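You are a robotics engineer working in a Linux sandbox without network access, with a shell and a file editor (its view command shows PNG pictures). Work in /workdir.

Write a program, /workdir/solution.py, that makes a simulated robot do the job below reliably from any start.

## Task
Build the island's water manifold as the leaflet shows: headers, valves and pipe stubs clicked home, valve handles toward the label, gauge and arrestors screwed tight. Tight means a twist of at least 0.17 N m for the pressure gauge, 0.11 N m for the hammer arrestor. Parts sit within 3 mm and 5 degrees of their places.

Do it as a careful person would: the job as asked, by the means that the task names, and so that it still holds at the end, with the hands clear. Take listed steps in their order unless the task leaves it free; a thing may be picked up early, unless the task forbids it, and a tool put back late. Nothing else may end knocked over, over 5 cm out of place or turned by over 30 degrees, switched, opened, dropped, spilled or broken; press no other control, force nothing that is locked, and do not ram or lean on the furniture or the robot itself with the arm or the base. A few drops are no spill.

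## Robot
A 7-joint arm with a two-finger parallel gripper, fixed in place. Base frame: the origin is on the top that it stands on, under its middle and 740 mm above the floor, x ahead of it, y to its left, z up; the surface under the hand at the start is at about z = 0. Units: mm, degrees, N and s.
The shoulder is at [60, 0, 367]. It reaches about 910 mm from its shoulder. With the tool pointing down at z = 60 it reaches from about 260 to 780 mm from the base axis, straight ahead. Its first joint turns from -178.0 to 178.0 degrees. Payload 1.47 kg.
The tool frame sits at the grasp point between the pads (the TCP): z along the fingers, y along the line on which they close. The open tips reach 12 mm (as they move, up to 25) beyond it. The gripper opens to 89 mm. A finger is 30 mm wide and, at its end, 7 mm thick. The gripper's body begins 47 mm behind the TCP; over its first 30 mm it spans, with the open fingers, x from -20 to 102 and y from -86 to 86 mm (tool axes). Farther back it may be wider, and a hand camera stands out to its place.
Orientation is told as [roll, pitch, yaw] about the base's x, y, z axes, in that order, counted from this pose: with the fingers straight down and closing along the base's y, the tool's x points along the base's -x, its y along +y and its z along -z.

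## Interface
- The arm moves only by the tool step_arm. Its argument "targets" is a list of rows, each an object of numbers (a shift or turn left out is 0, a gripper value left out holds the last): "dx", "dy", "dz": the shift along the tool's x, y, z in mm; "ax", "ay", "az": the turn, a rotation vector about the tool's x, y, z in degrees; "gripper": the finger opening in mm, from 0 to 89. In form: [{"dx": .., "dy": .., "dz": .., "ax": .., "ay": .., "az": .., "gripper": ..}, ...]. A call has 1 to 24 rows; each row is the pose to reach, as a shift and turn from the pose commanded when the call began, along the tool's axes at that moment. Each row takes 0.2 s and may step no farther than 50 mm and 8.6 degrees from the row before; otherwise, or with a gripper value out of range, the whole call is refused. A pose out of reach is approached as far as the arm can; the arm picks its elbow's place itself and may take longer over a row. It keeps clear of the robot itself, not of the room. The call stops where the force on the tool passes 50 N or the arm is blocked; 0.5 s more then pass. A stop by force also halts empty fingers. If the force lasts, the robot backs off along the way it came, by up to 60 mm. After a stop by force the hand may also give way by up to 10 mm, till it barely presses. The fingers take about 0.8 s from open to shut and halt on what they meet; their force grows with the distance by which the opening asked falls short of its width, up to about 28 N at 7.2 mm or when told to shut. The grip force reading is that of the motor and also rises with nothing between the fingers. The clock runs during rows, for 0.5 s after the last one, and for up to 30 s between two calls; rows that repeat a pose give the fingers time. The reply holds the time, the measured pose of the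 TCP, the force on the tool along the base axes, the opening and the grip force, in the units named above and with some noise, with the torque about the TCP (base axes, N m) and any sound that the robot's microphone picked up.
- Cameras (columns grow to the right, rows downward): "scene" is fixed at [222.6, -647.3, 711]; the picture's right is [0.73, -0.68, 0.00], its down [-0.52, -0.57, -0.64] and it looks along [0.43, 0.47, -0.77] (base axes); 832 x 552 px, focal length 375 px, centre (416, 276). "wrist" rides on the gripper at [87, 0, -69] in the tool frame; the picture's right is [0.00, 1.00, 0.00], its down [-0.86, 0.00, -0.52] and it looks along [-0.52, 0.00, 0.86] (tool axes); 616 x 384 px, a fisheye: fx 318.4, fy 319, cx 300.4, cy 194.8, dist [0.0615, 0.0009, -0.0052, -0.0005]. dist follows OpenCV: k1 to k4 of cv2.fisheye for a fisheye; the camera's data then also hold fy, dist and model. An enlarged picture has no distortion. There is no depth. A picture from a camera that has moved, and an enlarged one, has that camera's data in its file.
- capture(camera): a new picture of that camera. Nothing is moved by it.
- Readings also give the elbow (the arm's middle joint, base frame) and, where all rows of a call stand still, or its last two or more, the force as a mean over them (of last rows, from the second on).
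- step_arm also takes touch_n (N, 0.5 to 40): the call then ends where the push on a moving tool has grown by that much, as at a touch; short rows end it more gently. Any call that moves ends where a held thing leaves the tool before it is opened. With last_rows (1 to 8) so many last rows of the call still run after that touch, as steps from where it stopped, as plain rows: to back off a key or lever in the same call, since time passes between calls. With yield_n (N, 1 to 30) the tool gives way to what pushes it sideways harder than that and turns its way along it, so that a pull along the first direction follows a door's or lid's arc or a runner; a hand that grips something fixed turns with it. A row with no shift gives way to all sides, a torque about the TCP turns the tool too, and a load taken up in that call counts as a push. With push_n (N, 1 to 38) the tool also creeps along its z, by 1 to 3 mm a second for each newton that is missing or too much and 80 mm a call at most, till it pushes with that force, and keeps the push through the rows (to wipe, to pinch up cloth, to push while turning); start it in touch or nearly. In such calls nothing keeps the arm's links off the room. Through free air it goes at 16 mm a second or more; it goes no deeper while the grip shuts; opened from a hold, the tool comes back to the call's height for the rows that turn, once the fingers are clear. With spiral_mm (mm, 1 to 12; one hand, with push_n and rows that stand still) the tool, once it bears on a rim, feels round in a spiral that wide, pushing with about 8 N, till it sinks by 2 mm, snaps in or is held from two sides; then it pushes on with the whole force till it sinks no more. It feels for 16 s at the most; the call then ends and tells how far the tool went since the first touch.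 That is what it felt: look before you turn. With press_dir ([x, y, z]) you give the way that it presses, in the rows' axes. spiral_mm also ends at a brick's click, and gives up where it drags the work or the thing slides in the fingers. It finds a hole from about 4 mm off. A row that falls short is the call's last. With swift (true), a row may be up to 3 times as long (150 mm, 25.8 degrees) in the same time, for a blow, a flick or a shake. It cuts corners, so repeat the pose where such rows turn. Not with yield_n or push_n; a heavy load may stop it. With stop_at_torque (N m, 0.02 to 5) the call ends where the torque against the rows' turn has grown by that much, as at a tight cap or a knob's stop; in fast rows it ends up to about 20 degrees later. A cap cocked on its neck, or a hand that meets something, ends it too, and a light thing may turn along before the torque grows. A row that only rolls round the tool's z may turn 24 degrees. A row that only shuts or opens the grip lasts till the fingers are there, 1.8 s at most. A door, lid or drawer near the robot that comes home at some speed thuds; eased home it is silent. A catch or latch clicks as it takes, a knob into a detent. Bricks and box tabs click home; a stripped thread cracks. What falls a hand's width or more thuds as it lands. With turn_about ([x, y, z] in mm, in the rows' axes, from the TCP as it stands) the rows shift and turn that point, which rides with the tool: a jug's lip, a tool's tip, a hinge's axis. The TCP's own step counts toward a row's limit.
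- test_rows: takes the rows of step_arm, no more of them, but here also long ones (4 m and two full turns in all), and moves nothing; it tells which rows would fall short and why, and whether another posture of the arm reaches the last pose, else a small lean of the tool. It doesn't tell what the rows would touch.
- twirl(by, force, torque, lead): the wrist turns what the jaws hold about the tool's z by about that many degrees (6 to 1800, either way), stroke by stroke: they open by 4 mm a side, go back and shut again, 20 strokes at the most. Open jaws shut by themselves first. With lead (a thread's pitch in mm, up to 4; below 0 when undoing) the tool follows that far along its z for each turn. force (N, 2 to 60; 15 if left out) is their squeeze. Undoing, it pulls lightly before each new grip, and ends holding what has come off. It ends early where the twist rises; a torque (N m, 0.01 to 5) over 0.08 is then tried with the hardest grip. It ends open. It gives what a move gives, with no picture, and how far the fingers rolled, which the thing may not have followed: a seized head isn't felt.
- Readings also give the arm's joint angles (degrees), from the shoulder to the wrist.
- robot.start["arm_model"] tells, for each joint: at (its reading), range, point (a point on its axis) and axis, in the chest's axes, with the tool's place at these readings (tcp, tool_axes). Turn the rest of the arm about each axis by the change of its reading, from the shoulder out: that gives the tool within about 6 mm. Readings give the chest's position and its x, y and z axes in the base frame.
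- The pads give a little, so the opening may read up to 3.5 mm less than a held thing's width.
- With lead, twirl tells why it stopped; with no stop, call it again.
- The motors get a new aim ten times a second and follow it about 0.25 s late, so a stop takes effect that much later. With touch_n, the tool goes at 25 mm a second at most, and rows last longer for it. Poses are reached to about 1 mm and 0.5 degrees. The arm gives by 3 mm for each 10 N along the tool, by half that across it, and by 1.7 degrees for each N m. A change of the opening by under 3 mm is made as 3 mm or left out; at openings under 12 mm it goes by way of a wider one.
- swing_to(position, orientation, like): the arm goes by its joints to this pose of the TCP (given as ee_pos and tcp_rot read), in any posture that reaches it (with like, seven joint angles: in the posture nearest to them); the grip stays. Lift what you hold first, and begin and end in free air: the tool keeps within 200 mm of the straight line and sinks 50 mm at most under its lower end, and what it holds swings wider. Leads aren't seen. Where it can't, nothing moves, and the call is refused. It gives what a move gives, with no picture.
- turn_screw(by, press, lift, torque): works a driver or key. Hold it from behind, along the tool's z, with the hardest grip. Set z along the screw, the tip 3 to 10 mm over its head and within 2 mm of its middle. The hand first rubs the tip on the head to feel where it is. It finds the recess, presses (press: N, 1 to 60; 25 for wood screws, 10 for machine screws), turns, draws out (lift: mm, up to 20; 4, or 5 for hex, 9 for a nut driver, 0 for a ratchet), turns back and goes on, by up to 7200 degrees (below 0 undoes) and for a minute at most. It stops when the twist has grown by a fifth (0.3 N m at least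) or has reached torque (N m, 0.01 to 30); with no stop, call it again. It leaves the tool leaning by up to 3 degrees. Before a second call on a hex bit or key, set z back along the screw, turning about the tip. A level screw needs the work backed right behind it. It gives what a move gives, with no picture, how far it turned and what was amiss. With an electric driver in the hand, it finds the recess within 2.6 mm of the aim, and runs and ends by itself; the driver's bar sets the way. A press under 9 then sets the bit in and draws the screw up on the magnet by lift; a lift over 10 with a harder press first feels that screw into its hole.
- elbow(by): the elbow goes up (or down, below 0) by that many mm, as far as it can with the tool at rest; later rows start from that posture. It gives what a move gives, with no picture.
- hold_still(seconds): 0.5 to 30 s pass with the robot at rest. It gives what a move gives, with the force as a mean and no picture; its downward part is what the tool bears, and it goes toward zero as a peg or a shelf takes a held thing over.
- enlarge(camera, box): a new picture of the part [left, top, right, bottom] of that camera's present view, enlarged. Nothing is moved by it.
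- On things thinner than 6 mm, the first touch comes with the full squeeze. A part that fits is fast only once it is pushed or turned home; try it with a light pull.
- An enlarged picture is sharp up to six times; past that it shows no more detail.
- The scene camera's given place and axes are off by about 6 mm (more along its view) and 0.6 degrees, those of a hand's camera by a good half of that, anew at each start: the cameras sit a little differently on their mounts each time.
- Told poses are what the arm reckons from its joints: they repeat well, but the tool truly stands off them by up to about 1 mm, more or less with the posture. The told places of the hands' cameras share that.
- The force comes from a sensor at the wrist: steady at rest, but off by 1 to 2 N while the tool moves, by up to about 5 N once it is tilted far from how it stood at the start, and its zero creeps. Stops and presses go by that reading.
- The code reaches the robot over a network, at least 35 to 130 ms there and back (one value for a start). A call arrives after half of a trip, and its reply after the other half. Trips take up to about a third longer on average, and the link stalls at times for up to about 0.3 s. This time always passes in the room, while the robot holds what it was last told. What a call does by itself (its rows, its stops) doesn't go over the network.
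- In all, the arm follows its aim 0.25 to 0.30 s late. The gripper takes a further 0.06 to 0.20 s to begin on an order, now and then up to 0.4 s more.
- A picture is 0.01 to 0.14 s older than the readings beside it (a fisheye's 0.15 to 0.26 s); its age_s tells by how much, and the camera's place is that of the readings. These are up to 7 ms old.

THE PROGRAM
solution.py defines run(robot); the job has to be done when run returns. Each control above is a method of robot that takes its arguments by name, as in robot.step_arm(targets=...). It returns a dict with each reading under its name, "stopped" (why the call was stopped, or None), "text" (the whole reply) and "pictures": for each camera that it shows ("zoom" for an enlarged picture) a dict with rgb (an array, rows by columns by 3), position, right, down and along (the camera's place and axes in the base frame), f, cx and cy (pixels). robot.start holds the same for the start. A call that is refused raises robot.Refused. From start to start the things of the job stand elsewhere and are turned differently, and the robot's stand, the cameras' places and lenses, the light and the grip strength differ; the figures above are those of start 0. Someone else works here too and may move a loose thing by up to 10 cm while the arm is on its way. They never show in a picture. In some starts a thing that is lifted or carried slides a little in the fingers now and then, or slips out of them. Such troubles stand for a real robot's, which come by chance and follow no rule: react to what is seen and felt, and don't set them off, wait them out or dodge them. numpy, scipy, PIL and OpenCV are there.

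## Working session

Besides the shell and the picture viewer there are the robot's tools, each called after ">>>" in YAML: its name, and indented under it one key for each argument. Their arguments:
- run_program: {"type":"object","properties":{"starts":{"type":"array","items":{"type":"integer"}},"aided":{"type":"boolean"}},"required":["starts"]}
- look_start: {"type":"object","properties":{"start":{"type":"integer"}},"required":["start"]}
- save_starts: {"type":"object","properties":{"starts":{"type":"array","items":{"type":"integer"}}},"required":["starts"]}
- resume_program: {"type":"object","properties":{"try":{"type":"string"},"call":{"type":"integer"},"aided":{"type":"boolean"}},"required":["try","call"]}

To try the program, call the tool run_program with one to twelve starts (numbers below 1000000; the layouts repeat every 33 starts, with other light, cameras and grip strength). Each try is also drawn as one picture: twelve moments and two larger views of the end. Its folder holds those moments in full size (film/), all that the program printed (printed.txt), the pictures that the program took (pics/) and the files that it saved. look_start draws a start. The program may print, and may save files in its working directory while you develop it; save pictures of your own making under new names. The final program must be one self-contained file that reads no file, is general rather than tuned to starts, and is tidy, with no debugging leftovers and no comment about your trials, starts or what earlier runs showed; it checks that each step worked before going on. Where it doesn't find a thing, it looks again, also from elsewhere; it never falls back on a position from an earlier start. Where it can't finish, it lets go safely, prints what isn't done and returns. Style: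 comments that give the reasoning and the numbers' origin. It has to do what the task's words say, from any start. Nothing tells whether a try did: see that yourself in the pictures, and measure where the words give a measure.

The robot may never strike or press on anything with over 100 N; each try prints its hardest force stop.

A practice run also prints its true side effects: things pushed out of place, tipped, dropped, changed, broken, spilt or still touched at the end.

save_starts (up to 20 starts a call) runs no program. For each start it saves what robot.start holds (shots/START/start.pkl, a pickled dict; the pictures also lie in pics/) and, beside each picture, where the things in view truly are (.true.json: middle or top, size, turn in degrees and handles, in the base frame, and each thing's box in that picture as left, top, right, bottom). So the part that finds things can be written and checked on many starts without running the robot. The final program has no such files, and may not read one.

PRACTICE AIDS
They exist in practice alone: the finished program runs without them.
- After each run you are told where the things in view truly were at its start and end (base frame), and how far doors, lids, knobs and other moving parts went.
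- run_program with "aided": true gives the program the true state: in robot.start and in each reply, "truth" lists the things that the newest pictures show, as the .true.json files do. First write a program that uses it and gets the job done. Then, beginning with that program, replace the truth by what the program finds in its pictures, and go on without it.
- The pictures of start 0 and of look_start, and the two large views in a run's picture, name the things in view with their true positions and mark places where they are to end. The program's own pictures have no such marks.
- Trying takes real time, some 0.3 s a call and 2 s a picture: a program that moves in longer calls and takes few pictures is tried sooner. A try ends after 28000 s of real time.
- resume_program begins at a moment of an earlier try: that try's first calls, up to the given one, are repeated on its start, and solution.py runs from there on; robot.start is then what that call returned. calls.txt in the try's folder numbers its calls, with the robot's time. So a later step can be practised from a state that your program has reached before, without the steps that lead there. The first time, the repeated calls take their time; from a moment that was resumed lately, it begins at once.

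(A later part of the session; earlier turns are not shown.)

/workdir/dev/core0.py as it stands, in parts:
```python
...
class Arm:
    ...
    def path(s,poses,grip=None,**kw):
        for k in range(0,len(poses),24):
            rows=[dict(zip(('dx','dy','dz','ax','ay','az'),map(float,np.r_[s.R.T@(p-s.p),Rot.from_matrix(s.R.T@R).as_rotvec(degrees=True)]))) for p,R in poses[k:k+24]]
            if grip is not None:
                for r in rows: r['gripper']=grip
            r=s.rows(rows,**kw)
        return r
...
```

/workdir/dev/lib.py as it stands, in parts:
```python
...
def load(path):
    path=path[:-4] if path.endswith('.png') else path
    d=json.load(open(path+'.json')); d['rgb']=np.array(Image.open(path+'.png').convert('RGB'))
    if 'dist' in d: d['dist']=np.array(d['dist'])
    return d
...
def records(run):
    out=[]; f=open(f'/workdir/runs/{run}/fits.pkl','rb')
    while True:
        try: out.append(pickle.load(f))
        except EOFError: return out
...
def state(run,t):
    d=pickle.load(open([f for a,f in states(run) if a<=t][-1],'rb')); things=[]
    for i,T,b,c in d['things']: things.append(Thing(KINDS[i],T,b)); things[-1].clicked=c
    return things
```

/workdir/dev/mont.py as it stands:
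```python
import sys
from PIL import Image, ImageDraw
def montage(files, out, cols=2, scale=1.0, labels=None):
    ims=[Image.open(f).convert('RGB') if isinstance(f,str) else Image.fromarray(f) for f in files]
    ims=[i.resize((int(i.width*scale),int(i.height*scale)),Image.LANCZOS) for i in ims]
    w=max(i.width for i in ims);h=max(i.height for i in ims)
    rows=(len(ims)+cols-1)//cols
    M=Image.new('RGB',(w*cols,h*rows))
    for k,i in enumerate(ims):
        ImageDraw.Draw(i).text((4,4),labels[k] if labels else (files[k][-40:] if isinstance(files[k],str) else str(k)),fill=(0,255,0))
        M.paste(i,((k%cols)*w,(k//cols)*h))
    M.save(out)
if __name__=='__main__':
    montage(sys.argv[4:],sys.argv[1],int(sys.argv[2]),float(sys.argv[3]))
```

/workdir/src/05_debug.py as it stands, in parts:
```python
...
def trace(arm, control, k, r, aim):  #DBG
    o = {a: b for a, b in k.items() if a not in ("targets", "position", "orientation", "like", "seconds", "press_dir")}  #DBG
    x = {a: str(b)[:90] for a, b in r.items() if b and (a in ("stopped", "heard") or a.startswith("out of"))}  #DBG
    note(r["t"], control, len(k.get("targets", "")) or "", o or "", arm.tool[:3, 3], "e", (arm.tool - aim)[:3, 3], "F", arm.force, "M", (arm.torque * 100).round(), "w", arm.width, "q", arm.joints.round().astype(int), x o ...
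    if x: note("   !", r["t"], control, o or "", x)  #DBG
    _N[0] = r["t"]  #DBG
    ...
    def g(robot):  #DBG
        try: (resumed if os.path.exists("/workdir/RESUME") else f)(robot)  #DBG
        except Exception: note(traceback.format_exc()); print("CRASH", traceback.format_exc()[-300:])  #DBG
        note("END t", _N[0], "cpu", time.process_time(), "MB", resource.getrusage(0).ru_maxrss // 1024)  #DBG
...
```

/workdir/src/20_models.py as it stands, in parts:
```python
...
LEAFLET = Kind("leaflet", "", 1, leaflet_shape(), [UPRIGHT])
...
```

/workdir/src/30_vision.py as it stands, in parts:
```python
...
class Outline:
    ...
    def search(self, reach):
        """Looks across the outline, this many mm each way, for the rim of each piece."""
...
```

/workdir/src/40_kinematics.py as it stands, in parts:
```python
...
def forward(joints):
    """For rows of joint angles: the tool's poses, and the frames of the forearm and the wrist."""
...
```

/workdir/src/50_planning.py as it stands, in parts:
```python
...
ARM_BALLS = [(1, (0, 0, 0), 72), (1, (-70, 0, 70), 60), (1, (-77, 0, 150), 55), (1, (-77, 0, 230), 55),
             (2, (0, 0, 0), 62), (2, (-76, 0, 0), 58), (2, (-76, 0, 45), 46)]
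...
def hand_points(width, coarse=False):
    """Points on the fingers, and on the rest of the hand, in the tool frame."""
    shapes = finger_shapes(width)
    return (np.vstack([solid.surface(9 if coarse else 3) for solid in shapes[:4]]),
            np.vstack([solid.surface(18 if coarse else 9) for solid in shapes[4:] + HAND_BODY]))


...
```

```bash
cd /workdir && for s in 13 14 18; do echo == $s; grep 'leaflet cand' runs/036_start$s/log.txt | head -9| cut -c1-150;  done; tail -n 16 runs/036_start19/trace.txt | cut -c1-150; ls runs/036_start13/pics | head -20 | tr '\n' ' '; cat > /tmp/q.py <<'E'
from lib import *
P=[Image.open(f).resize((462,288)) for r in ('13','14') for f in sorted(glob.glob(f'/workdir/runs/036_start{r}/pics/*_wrist.png'))[1:7]]
Image.fromarray(np.vstack([np.hstack([np.array(p.convert('RGB')) for p in P[i:i+3]]) for i in range(0,12,3)])).save('/tmp/a.png')
E
dev/py /tmp/q.py
```

```text
== 13
leaflet candidate [497.4 -67.3  -0.5] [-0. -0.  1.] 0.10 0.47
leaflet candidate [ 526.3 -132.8   -0.5] [ 0. -0.  1.] 0.15 0.47
leaflet candidate [493.7  -9.8  -0.6] [-0. -0.  1.] 0.11 0.47
leaflet candidate [ 497.1 -126.5   -0.4] [ 0. -0.  1.] 0.26 0.41
leaflet candidate [ 518.  -168.9   -0.4] [0. 0. 1.] 0.17 0.51
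leaflet candidate [ 507.4 -216.4   -0.5] [-0. -0.  1.] 0.17 0.41
leaflet candidate [ 542.3 -154.    -0.5] [0. 0. 1.] 0.13 0.45
leaflet candidate [478.1  30.8  -0.2] [0. 0. 1.] 0.45 0.39
leaflet candidate [528.1   2.3  -0.4] [-0.  0.  1.] 0.09 0.36
== 14
leaflet candidate [501.9 -73.9  -0.5] [-0.  0.  1.] 0.12 0.49
leaflet candidate [502.5 -10.9  -0.5] [-0. -0.  1.] 0.13 0.53
leaflet candidate [511.5 -24.7  -0.5] [-0.  0.  1.] 0.09 0.54
leaflet candidate [ 489.1 -119.9   -0.9] [-0.  0.  1.] 0.50 0.45
leaflet candidate [478.9 -18.2  -0.2] [ 0. -0.  1.] 0.46 0.47
leaflet candidate [ 507.1 -127.3   -0.5] [-0. -0.  1.] 0.19 0.43
leaflet candidate [ 497.6 -177.7   -0.5] [-0. -0.  1.] 0.17 0.40
leaflet candidate [454.8 -79.4  -0.4] [0. 0. 1.] 0.11 0.44
leaflet candidate [ 415.4 -134.9   -0.5] [0. 0. 1.] 0.14 0.39
== 18
leaflet candidate [497.9 -76.8  -0.8] [-0.  0.  1.] 0.11 0.46
leaflet candidate [ 526.5 -132.4   -0.8] [ 0. -0.  1.] 0.13 0.49
leaflet candidate [517.8 -58.9  -0.7] [-0. -0.  1.] 0.08 0.53
leaflet candidate [ 476.8 -122.4   -0.2] [0. 0. 1.] 0.81 0.53
61.00 swing_to   [ 257.6 -281.   123.5] e [0.2 0.4 0.4] F [ 0.2  0.2 -0.5] M [ 2.  2. -2.] w 88.80 q [ -89   50   24   98    7   96 -156] 
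62.10 hold_still   [ 257.5 -281.3  123.6] e [0.1 0.1 0.5] F [ 0.1  0.2 -0.5] M [ 4.  0. -8.] w 88.80 q [ -89   50   24   98    7   96 -156] 
64.00 swing_to   [ 276.6 -242.   125.7] e [0.1 0.6 0.9] F [ 0.   0.1 -0.4] M [ 1.  1. -5.] w 88.80 q [ -69   29   15  119    3   76 -113] 
65.60 swing_to   [ 292.9 -210.7  145.2] e [0.3 0.4 0.8] F [-0.3  0.3 -0.5] M [-3. -3. -2.] w 88.80 q [-49   9   6 139   0  56 -71] 
67.20 swing_to   [ 315.1 -160.5  168.1] e [-0.  -0.4  0.5] F [ 0.   0.1 -0.3] M [-1.  1.  1.] w 88.80 q [-30 -12  -2 159  -4  36 -28] 
68.30 hold_still   [ 315.2 -160.4  168.1] e [ 0.1 -0.3  0.5] F [-0.2  0.  -0.3] M [-1.  0.  0.] w 88.80 q [-30 -12  -2 159  -4  36 -28] 
71.00 swing_to   [ 315.6 -161.   223.1] e [-0.3 -0.2  0.6] F [-0.4  0.1 -0.1] M [-3. -6.  0.] w 88.80 q [-29 -22  -2 156  -4  48 -28] 
72.70 swing_to   [510.8 -90.6 280.2] e [-0.1  0.5  0.3] F [ 0.  -0.2  0. ] M [2. 1. 4.] w 88.80 q [-11 -12   6 153  43   3 -24] 
74.40 swing_to   [470.2 -89.1 303.6] e [ 0.3  0.2 -0.1] F [-0.2  0.  -0.1] M [-2. -3.  7.] w 88.80 q [  1  -2  19 150  90 -43 -19] 
76.10 swing_to   [255.5 -38.1 350.5] e [-0.3  0.6  0.9] F [-0.6  0.  -0.2] M [-7. -5. 13.] w 88.80 q [ 15   7  31 148 138 -88 -15] 
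77.30 swing_to   [255.9 -39.5 258.5] e [-0.1 -0.2  0.3] F [-0.2  0.2  0.3] M [-2. -2.  8.] w 88.80 q [ 23  26  25 148 134 -80   3] 
78.30 swing_to   [256.7 -39.9 183.7] e [ 0.  -0.4  0.5] F [-0.3  0.1 -0.1] M [-7. -2.  9.] w 88.80 q [ 27  42  21 145 128 -74  14] 
79.30 swing_to   [258.1 -38.6 122.7] e [ 0.7  0.3 -0.4] F [-0.4 -0.1  0. ] M [-4. -3. 10.] w 88.80 q [ 29  55  18 139 124 -71  20] 
80.40 hold_still   [257.8 -38.7 123.2] e [0.4 0.2 0.1] F [-0.5 -0.1 -0. ] M [-5. -4. 13.] w 88.80 q [ 29  54  18 139 124 -71  20] 
84.10 step_arm 8  [257.  -39.1 360.9] e [-0.4 -0.2  1. ] F [ 0.1 -0.1 -0.4] M [-10.  -2.   5.] w 88.80 q [ 18   5  26 146 138 -89 -19] 
85.20 step_arm 1  [257.1 -39.4 360.4] e [-0.3 -0.5  0.5] F [-0.4 -0.1 -0.1] M [-6. -3. 10.] w 88.80 q [ 18   5  26 146 138 -89 -19] 
000_scene.json 000_scene.png 000_wrist.json 000_wrist.png 007_wrist.json 007_wrist.png 008_zoom.json 008_zoom.png 009_zoom.json 009_zoom.png 010_zoom.json 010_zoom.png 014_wrist.json 014_wrist.png 017_wrist.json 017_wrist.png 021_wrist.json 021_wrist.png 024_wrist.json 024_wrist.png 
```

View /tmp/a.png

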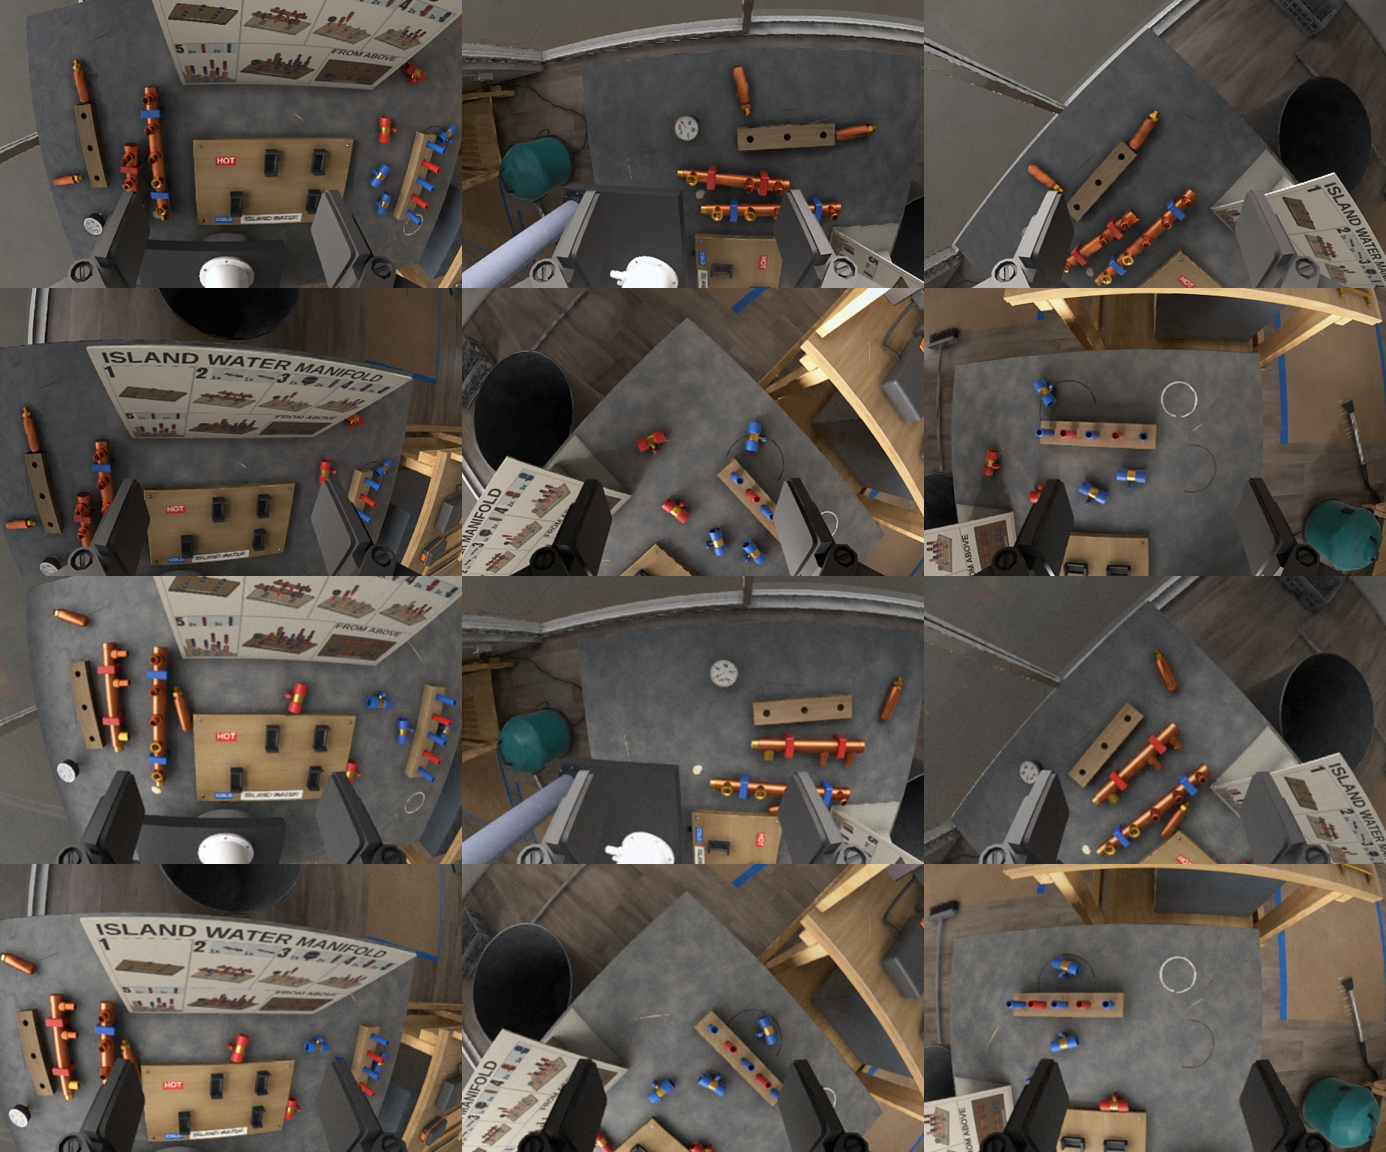

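```bash
cd /workdir && awk '/DONE/{b=""} {b=b"\n"$0} /t 1369.20/{print b; exit}' runs/036_start16/log.txt | grep -v candidate | cut -c1-190; awk '$1>1284 && $1<1372' runs/036_start16/trace.txt | cut -c1-230 | sed 's/ e \[[^]]*\]//; s/ M \[[^]]*\]//'
```

```text
DONE blue valve t 1284.00 cpu 215.64
plan blue valve [ 573.9 -243.8   13.3] 4.45 t 1296.90
SETBACK blue valve no clear way for the arm t 1296.90
plan blue valve [ 573.9 -244.    13.2] 5.06 t 1306.10
SETBACK blue valve no clear way for the arm t 1306.10
plan blue valve [ 573.9 -244.    13.2] 5.79 t 1315.30
  layover (np.float64(2.2), array([  47.5, -389.5,   13.1]))
  pick blue valve [ 573.9 -244.    13.3] alone d=[-0. -0. -0.] r=[ 0.3  0.2 -0.1] both d=[-0.  -0.   0.1] r=[-0.3 -0.1 -0.1]
  gripped 24.80 of 26.30 aim [-0.1 -0.1  0.3] F [-0.8 -0.2 -0.6] tilt 20.01 open 32
   ! 1335.20 step_arm  {'heard': 'thud'}
   ! 1336.30 swing_to  {'stopped': 'the held thing left the tool; the commanded pose is now the measured one'}
SETBACK blue valve the arm did not get where it was sent t 1336.30
lost sight of blue valve [ 573.6 -244.1   83.1]
found blue valve 1 of 1 [ 502. -184.   13.]
plan blue valve [ 501.4 -184.1   13.3] 4.27 t 1350.60
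  pick blue valve [ 507.6 -190.3   13.2] alone d=[ 6.2 -6.1 -0.1] r=[ 1.6 -0.4  6.8] both d=[ 6.2 -6.1 -0.1] r=[ 1.6 -0.4  6.8]
SETBACK blue valve the blue valve has shifted t 1369.20
1287.40 swing_to   [ 261.9 -126.   139.4] F [-1.   0.1 -0.8] w 88.70 q [-37   4 -15 151  28  61  97] 
1289.00 swing_to   [ 312.1 -168.   132.2] F [-0.9 -0.1 -0.9] w 88.70 q [-37  11 -11 142  31  57  54] 
1290.70 swing_to   [ 367.4 -202.5  126.8] F [-1.   0.  -0.8] w 88.70 q [-40  16  -6 134  34  54  12] 
1292.40 swing_to   [ 426.7 -230.3  124. ] F [-1.  -0.2 -1.1] w 88.70 q [-44  22   1 126  36  49 -31] 
1294.10 swing_to   [ 486.9 -252.5  124.1] F [-1.1  0.1 -0.9] w 88.70 q [-46  28   6 118  38  45 -73] 
1295.70 swing_to   [ 547.3 -271.1  128.6] F [-0.9 -0.3 -0.7] w 88.70 q [ -48   33   11  110   40   40 -116] 
1296.90 hold_still   [ 547.  -271.   128.7] F [-1.1 -0.2 -0.8] w 88.70 q [ -48   33   11  110   40   40 -116] 
1303.40 step_arm 12 {'touch_n': 15} [ 546.6 -270.7  198. ] F [-1.2  0.1 -1.2] w 88.70 q [ -48   25   10  111   38   48 -110] 
1305.00 swing_to   [ 546.4 -271.3  128.8] F [-1.2 -0.2 -0.9] w 88.70 q [ -48   33   11  110   40   41 -116] 
1306.10 hold_still   [ 546.3 -270.8  128.3] F [-1.  -0.2 -0.7] w 88.70 q [ -48   33   11  110   40   40 -116] 
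1312.60 step_arm 12 {'touch_n': 15} [ 546.3 -271.3  198.6] F [-1.  -0.2 -0.9] w 88.70 q [ -48   25   10  110   37   48 -110] 
1314.20 swing_to   [ 546.4 -271.2  128.1] F [-1.   0.3 -0.9] w 88.70 q [ -48   33   11  110   40   40 -116] 
1315.30 hold_still   [ 546.3 -271.1  128.1] F [-1.1 -0.2 -0.8] w 88.70 q [ -48   33   11  110   40   40 -116] 
1321.10 swing_to   [ 546.3 -257.5  102.9] F [-0.7 -0.2 -0.6] w 88.70 q [-47  33  16 119  24  21 -82] 
1322.50 step_arm 1  [ 546.1 -257.6  102.8] F [-0.8 -0.2 -0.5] w 50.00 q [-47  33  16 119  24  21 -82] 
1323.70 hold_still   [ 546.1 -257.6  102.8] F [-0.8 -0.2 -0.5] w 50.00 q [-47  33  16 119  24  21 -82] 
1325.40 step_arm 1  [ 546.1 -257.6  102.7] F [-0.9 -0.2 -0.5] w 32.00 q [-47  33  16 119  24  21 -82] 
1327.60 step_arm 8 {'touch_n': 6} [ 546.1 -257.9   65.2] F [-0.9 -0.4 -0.6] w 32.00 q [-47  38  17 117  24  17 -84] 
1330.90 step_arm 13 {'touch_n': 5} [ 546.1 -257.8   32.9] F [-0.8  0.2 -0.8] w 32.00 q [-48  44  18 116  24  14 -85] 
1332.10 step_arm 1  [ 546.2 -257.8   32.7] F [-0.8 -0.2 -0.6] w 24.80 q [-48  44  18 116  24  14 -85] 
1334.10 step_arm 7 {'touch_n': 20} [ 546.2 -257.    63.1] F [-0.6  0.  -1.3] w 24.80 q [-47  39  17 117  24  17 -84] 
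1335.20 step_arm 2  [ 545.4 -257.7  102.5] F [-0.4  0.  -0.9] w 23.10 q [-47  33  17 119  23  21 -82] {'heard': 'thud'}
1336.30 swing_to   [ 545.8 -257.9  102.8] F [-0.9 -0.5 -0.7] w 0.00 q [-47  33  17 119  23  21 -82] {'stopped': 'the held thing left the tool; the commanded pose is now the measured one'
1339.70 step_arm 12 {'touch_n': 15} [ 546.3 -257.7  172.6] F [-1.2  0.  -0.7] w 0.00 q [-47  23  16 119  22  30 -78] 
1341.60 step_arm 1  [ 546.3 -258.1  172.5] F [-0.9 -0.1 -0.8] w 88.70 q [-47  23  16 119  22  30 -78] 
1342.90 swing_to   [ 534.2 -243.1  276.2] F [-1.  -0.1 -0.7] w 88.70 q [-32   3   4 132  41  22 -64] 
1344.10 hold_still   [ 534.7 -244.3  276.2] F [-0.9 -0.1 -0.6] w 88.70 q [-33   3   4 132  41  22 -64] 
1346.90 swing_to   [ 537.5 -224.5  228.3] F [-1.  -0.1 -0.5] w 88.70 q [ -37   15    4  118   32   46 -102] 
1348.50 swing_to   [ 500.4 -221.   196.1] F [-0.5 -0.1 -1. ] w 88.70 q [ -46   28   11  104   21   69 -137] 
1349.50 swing_to   [ 501.6 -222.1  128.5] F [-1.2 -0.1 -1.1] w 88.70 q [ -46   36   10  104   21   62 -140] 
1350.60 hold_still   [ 501.5 -222.1  128. ] F [-0.9 -0.3 -1. ] w 88.70 q [ -46   36   10  104   21   62 -140] 
1354.50 swing_to   [ 481.5 -197.9  295.7] F [-0.9  0.1 -1.2] w 88.70 q [ -48   15   12  105   21   80 -139] 
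1356.30 swing_to   [ 481.5 -194.9  296.2] F [-0.6 -0.1 -0.9] w 88.40 q [-42  17   8 101  20  84 -91] 
1358.00 swing_to   [ 479.8 -193.1  297.1] F [-0.5  0.  -0.8] w 88.70 q [-40  19   6  98  18  88 -42] 
1359.80 swing_to   [ 478.1 -191.5  298. ] F [-0.7 -0.2 -0.9] w 88.70 q [-36  21   3  95  16  92   7] 
1361.60 swing_to   [ 476.7 -190.3  299.3] F [-0.7 -0.2 -1.2] w 88.70 q [-32  23   0  91  14  96  56] 
1363.40 swing_to   [ 474.9 -189.5  300.4] F [-0.7  0.  -0.9] w 88.70 q [-31  25   0  88  12  99 105] 
1365.20 swing_to   [ 472.4 -188.2  303.8] F [-0.8  0.2 -1. ] w 88.40 q [-26  27  -4  85  11 103 154] 
1366.60 swing_to   [ 526.2 -223.3  103.4] F [-0.6 -0.7 -0.8] w 88.70 q [-26  56  -6  71  12  89 152] 
1368.00 step_arm 1  [ 526.8 -222.7  102.9] F [-0.8 -0.2 -0.8] w 49.60 q [-26  56  -6  71  12  88 153] 
1369.20 hold_still   [ 526.7 -222.7  102.9] F [-0.6 -0.1 -1. ] w 49.60 q [-26  56  -6  71  12  88 153] 
```

```bash
cd /workdir && export OMP_NUM_THREADS=1 OPENBLAS_NUM_THREADS=1 && cat > /tmp/q.py <<'E'
from lib import *
last=None
for f in sorted(glob.glob('/workdir/runs/036_start16/pics/*.true.json'),key=lambda f:int(os.path.basename(f).split('_')[0])):
    for t in json.load(open(f))['things']:
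        if 'leaflet' in t['name']:
            c=(tuple(np.round(t['centre'])),t.get('turn'))
            if c!=last: print(os.path.basename(f),t['centre'],{k:v for k,v in t.items() if k in('turn','yaw')}); last=c
last=None
for r in records('036_start16'):
    for t in r['truth'] or []:
        if 'leaflet' in t['name']:
            c=tuple(np.round(t['centre']))
            if c!=last: print(r['t'],t['centre']); last=c
            tl=r['t']
    if 1330<r['t']<1500: print('   ',r['t'],r['tag'],[ (t['name'][:12],np.round(t['centre'])) for t in r['truth'] or [] if 'leaflet' in t['name'] or t['name']=='blue valve' and t['centre'][0]>450])
E
dev/py /tmp/q.py | uniq -f2 | cut -c1-200 | head -30; grep -h 'confirm leaflet' runs/036_start16/fits.txt | cut -c1-150
```

```text
92.6 [567.0, 38.0, 133.0]
    1344.1 confirm [('blue valve', array([ 569., -238.,   13.]))]
    1369.2 confirm [('blue valve', array([ 507., -183.,   15.]))]
    1415.1 sight []
1579.2 [575.0, 42.0, 133.0]
  confirm leaflet [473.9  45.8   0. ] 0.74 1.00 d=[-0.7  0.5  0.1] r=[-0.7 -0.6  0.1]
  confirm leaflet [473.3  46.3   0.2] 0.49 0.68 d=[ 0.5  0.9 -0.1] r=[ 0.2  0.  -0.3]
  confirm leaflet [473.3  46.3   0.2] 0.31 0.36 d=[-7.5 -3.8 -0.2] r=[ 0.2 -0.   3.1]
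```

```bash
cd /workdir && export OMP_NUM_THREADS=1 OPENBLAS_NUM_THREADS=1 && cat > dev/near.py <<'E'
from lib import *
import re
# near.py RUN [limit]: path segments on which hand or arm came near the leaflet
for run in sys.argv[2:]:
    things=state(run,400); L=[t for t in things if t.kind is LEAFLET][0]; tree=cKDTree(L.points)
    rows=[]
    for l in open(f'/workdir/runs/{run}/trace.txt'):
        m=re.search(r' w (\S+) q \[([^\]]*)\]',l); rows.append((float(l.split()[0]),l.split()[1],float(m[1]),np.array(m[2].split(),float)))
    out=[]
    for a,b in zip(rows,rows[1:]):
        Q=np.linspace(a[3],b[3],int(abs(a[3]-b[3]).max()/4)+2); F=forward(Q); H=np.vstack(hand_points(round(b[2]),True))
        P=H@F[0][:,:3,:3].transpose(0,2,1)+F[0][:,None,:3,3]; g=tree.query(P,distance_upper_bound=60)[0]
        C=np.stack([F[k,:,:3,:3]@c+F[k,:,:3,3] for k,c,_ in ARM_BALLS],1); ga=tree.query(C)[0]-np.array([r for _,_,r in ARM_BALLS])
        if min(g.min(),ga.min())<float(sys.argv[1]): out.append(f"{b[0]}{b[1][:2]} h{g.min():.0f}{H[g.min(0).argmin()].round().astype(int).tolist() if g.min()<60 else ''} a{ga.min():.0f}#{ga.min(0).argmin()}")
    print(run,len(out),' | '.join(out[:14]))
E
dev/py dev/near.py 22 036_start16 036_start15 035_start6 035_start10 034_start17
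```

```text
036_start16 19 318.1sw h52[-42, 42, -190] a16#5 | 319.2ho h50[-42, 42, -190] a15#5 | 321.4sw h50[-42, 42, -190] a15#5 | 1366.6sw h3[-8, 56, 4] a85#4 | 1368.0st h11[0, 73, -48] a85#4 | 1369.2ho h13[15, 73, -48] a85#4 | 1372.8st h13[15, 73, -48] a85#4 | 1374.7st h21[-15, 82, -56] a118#6 | 1376.5sw h21[-15, 82, -56] a118#6 | 1390.4sw h4[15, 82, -56] a77#4 | 1392.6st h10[15, 73, -48] a77#4 | 1393.7ho h10[15, 73, -48] a77#4 | 1395.2st h16[15, 66, -47] a77#4 | 1397.4st h10[15, 66, -47] a45#4
036_start15 4 1063.2st h11[-15, -29, 0] a146#6 | 1064.3st h13[-15, -25, 1] a146#6 | 1066.1st h13[-15, -25, 1] a146#6 | 1067.3st h15[-15, -24, 17] a162#6
035_start6 8 94.6sw h12[-15, 44, 12] a175#6 | 96.2sw h8[15, 44, 12] a169#6 | 97.9sw h15[15, -52, 12] a173#6 | 510.6sw h20[-15, -87, -69] a84#5 | 516.6st h21[-15, -65, -47] a71#5 | 519.8st h15[-15, -65, -47] a63#5 | 520.8st h18[-15, -62, -46] a63#5 | 522.6st h18[-15, -62, -46] a63#5
035_start10 3 779.0st h11[15, 65, -47] a73#6 | 780.3st h12[15, 63, -46] a73#6 | 782.4st h12[15, 63, -46] a73#6
034_start17 0 
```

```bash
cd /workdir && ls && wc -l src/*.py
```

```text
dev
pics
runs
shots
solution.py
src
start0
    37 src/05_debug.py
   141 src/10_geometry.py
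   176 src/20_models.py
   294 src/30_vision.py
   348 src/35_search.py
   115 src/40_kinematics.py
    91 src/45_grasps.py
   330 src/50_planning.py
   194 src/60_arm.py
   348 src/70_bench.py
   457 src/80_job.py
  2531 total
```

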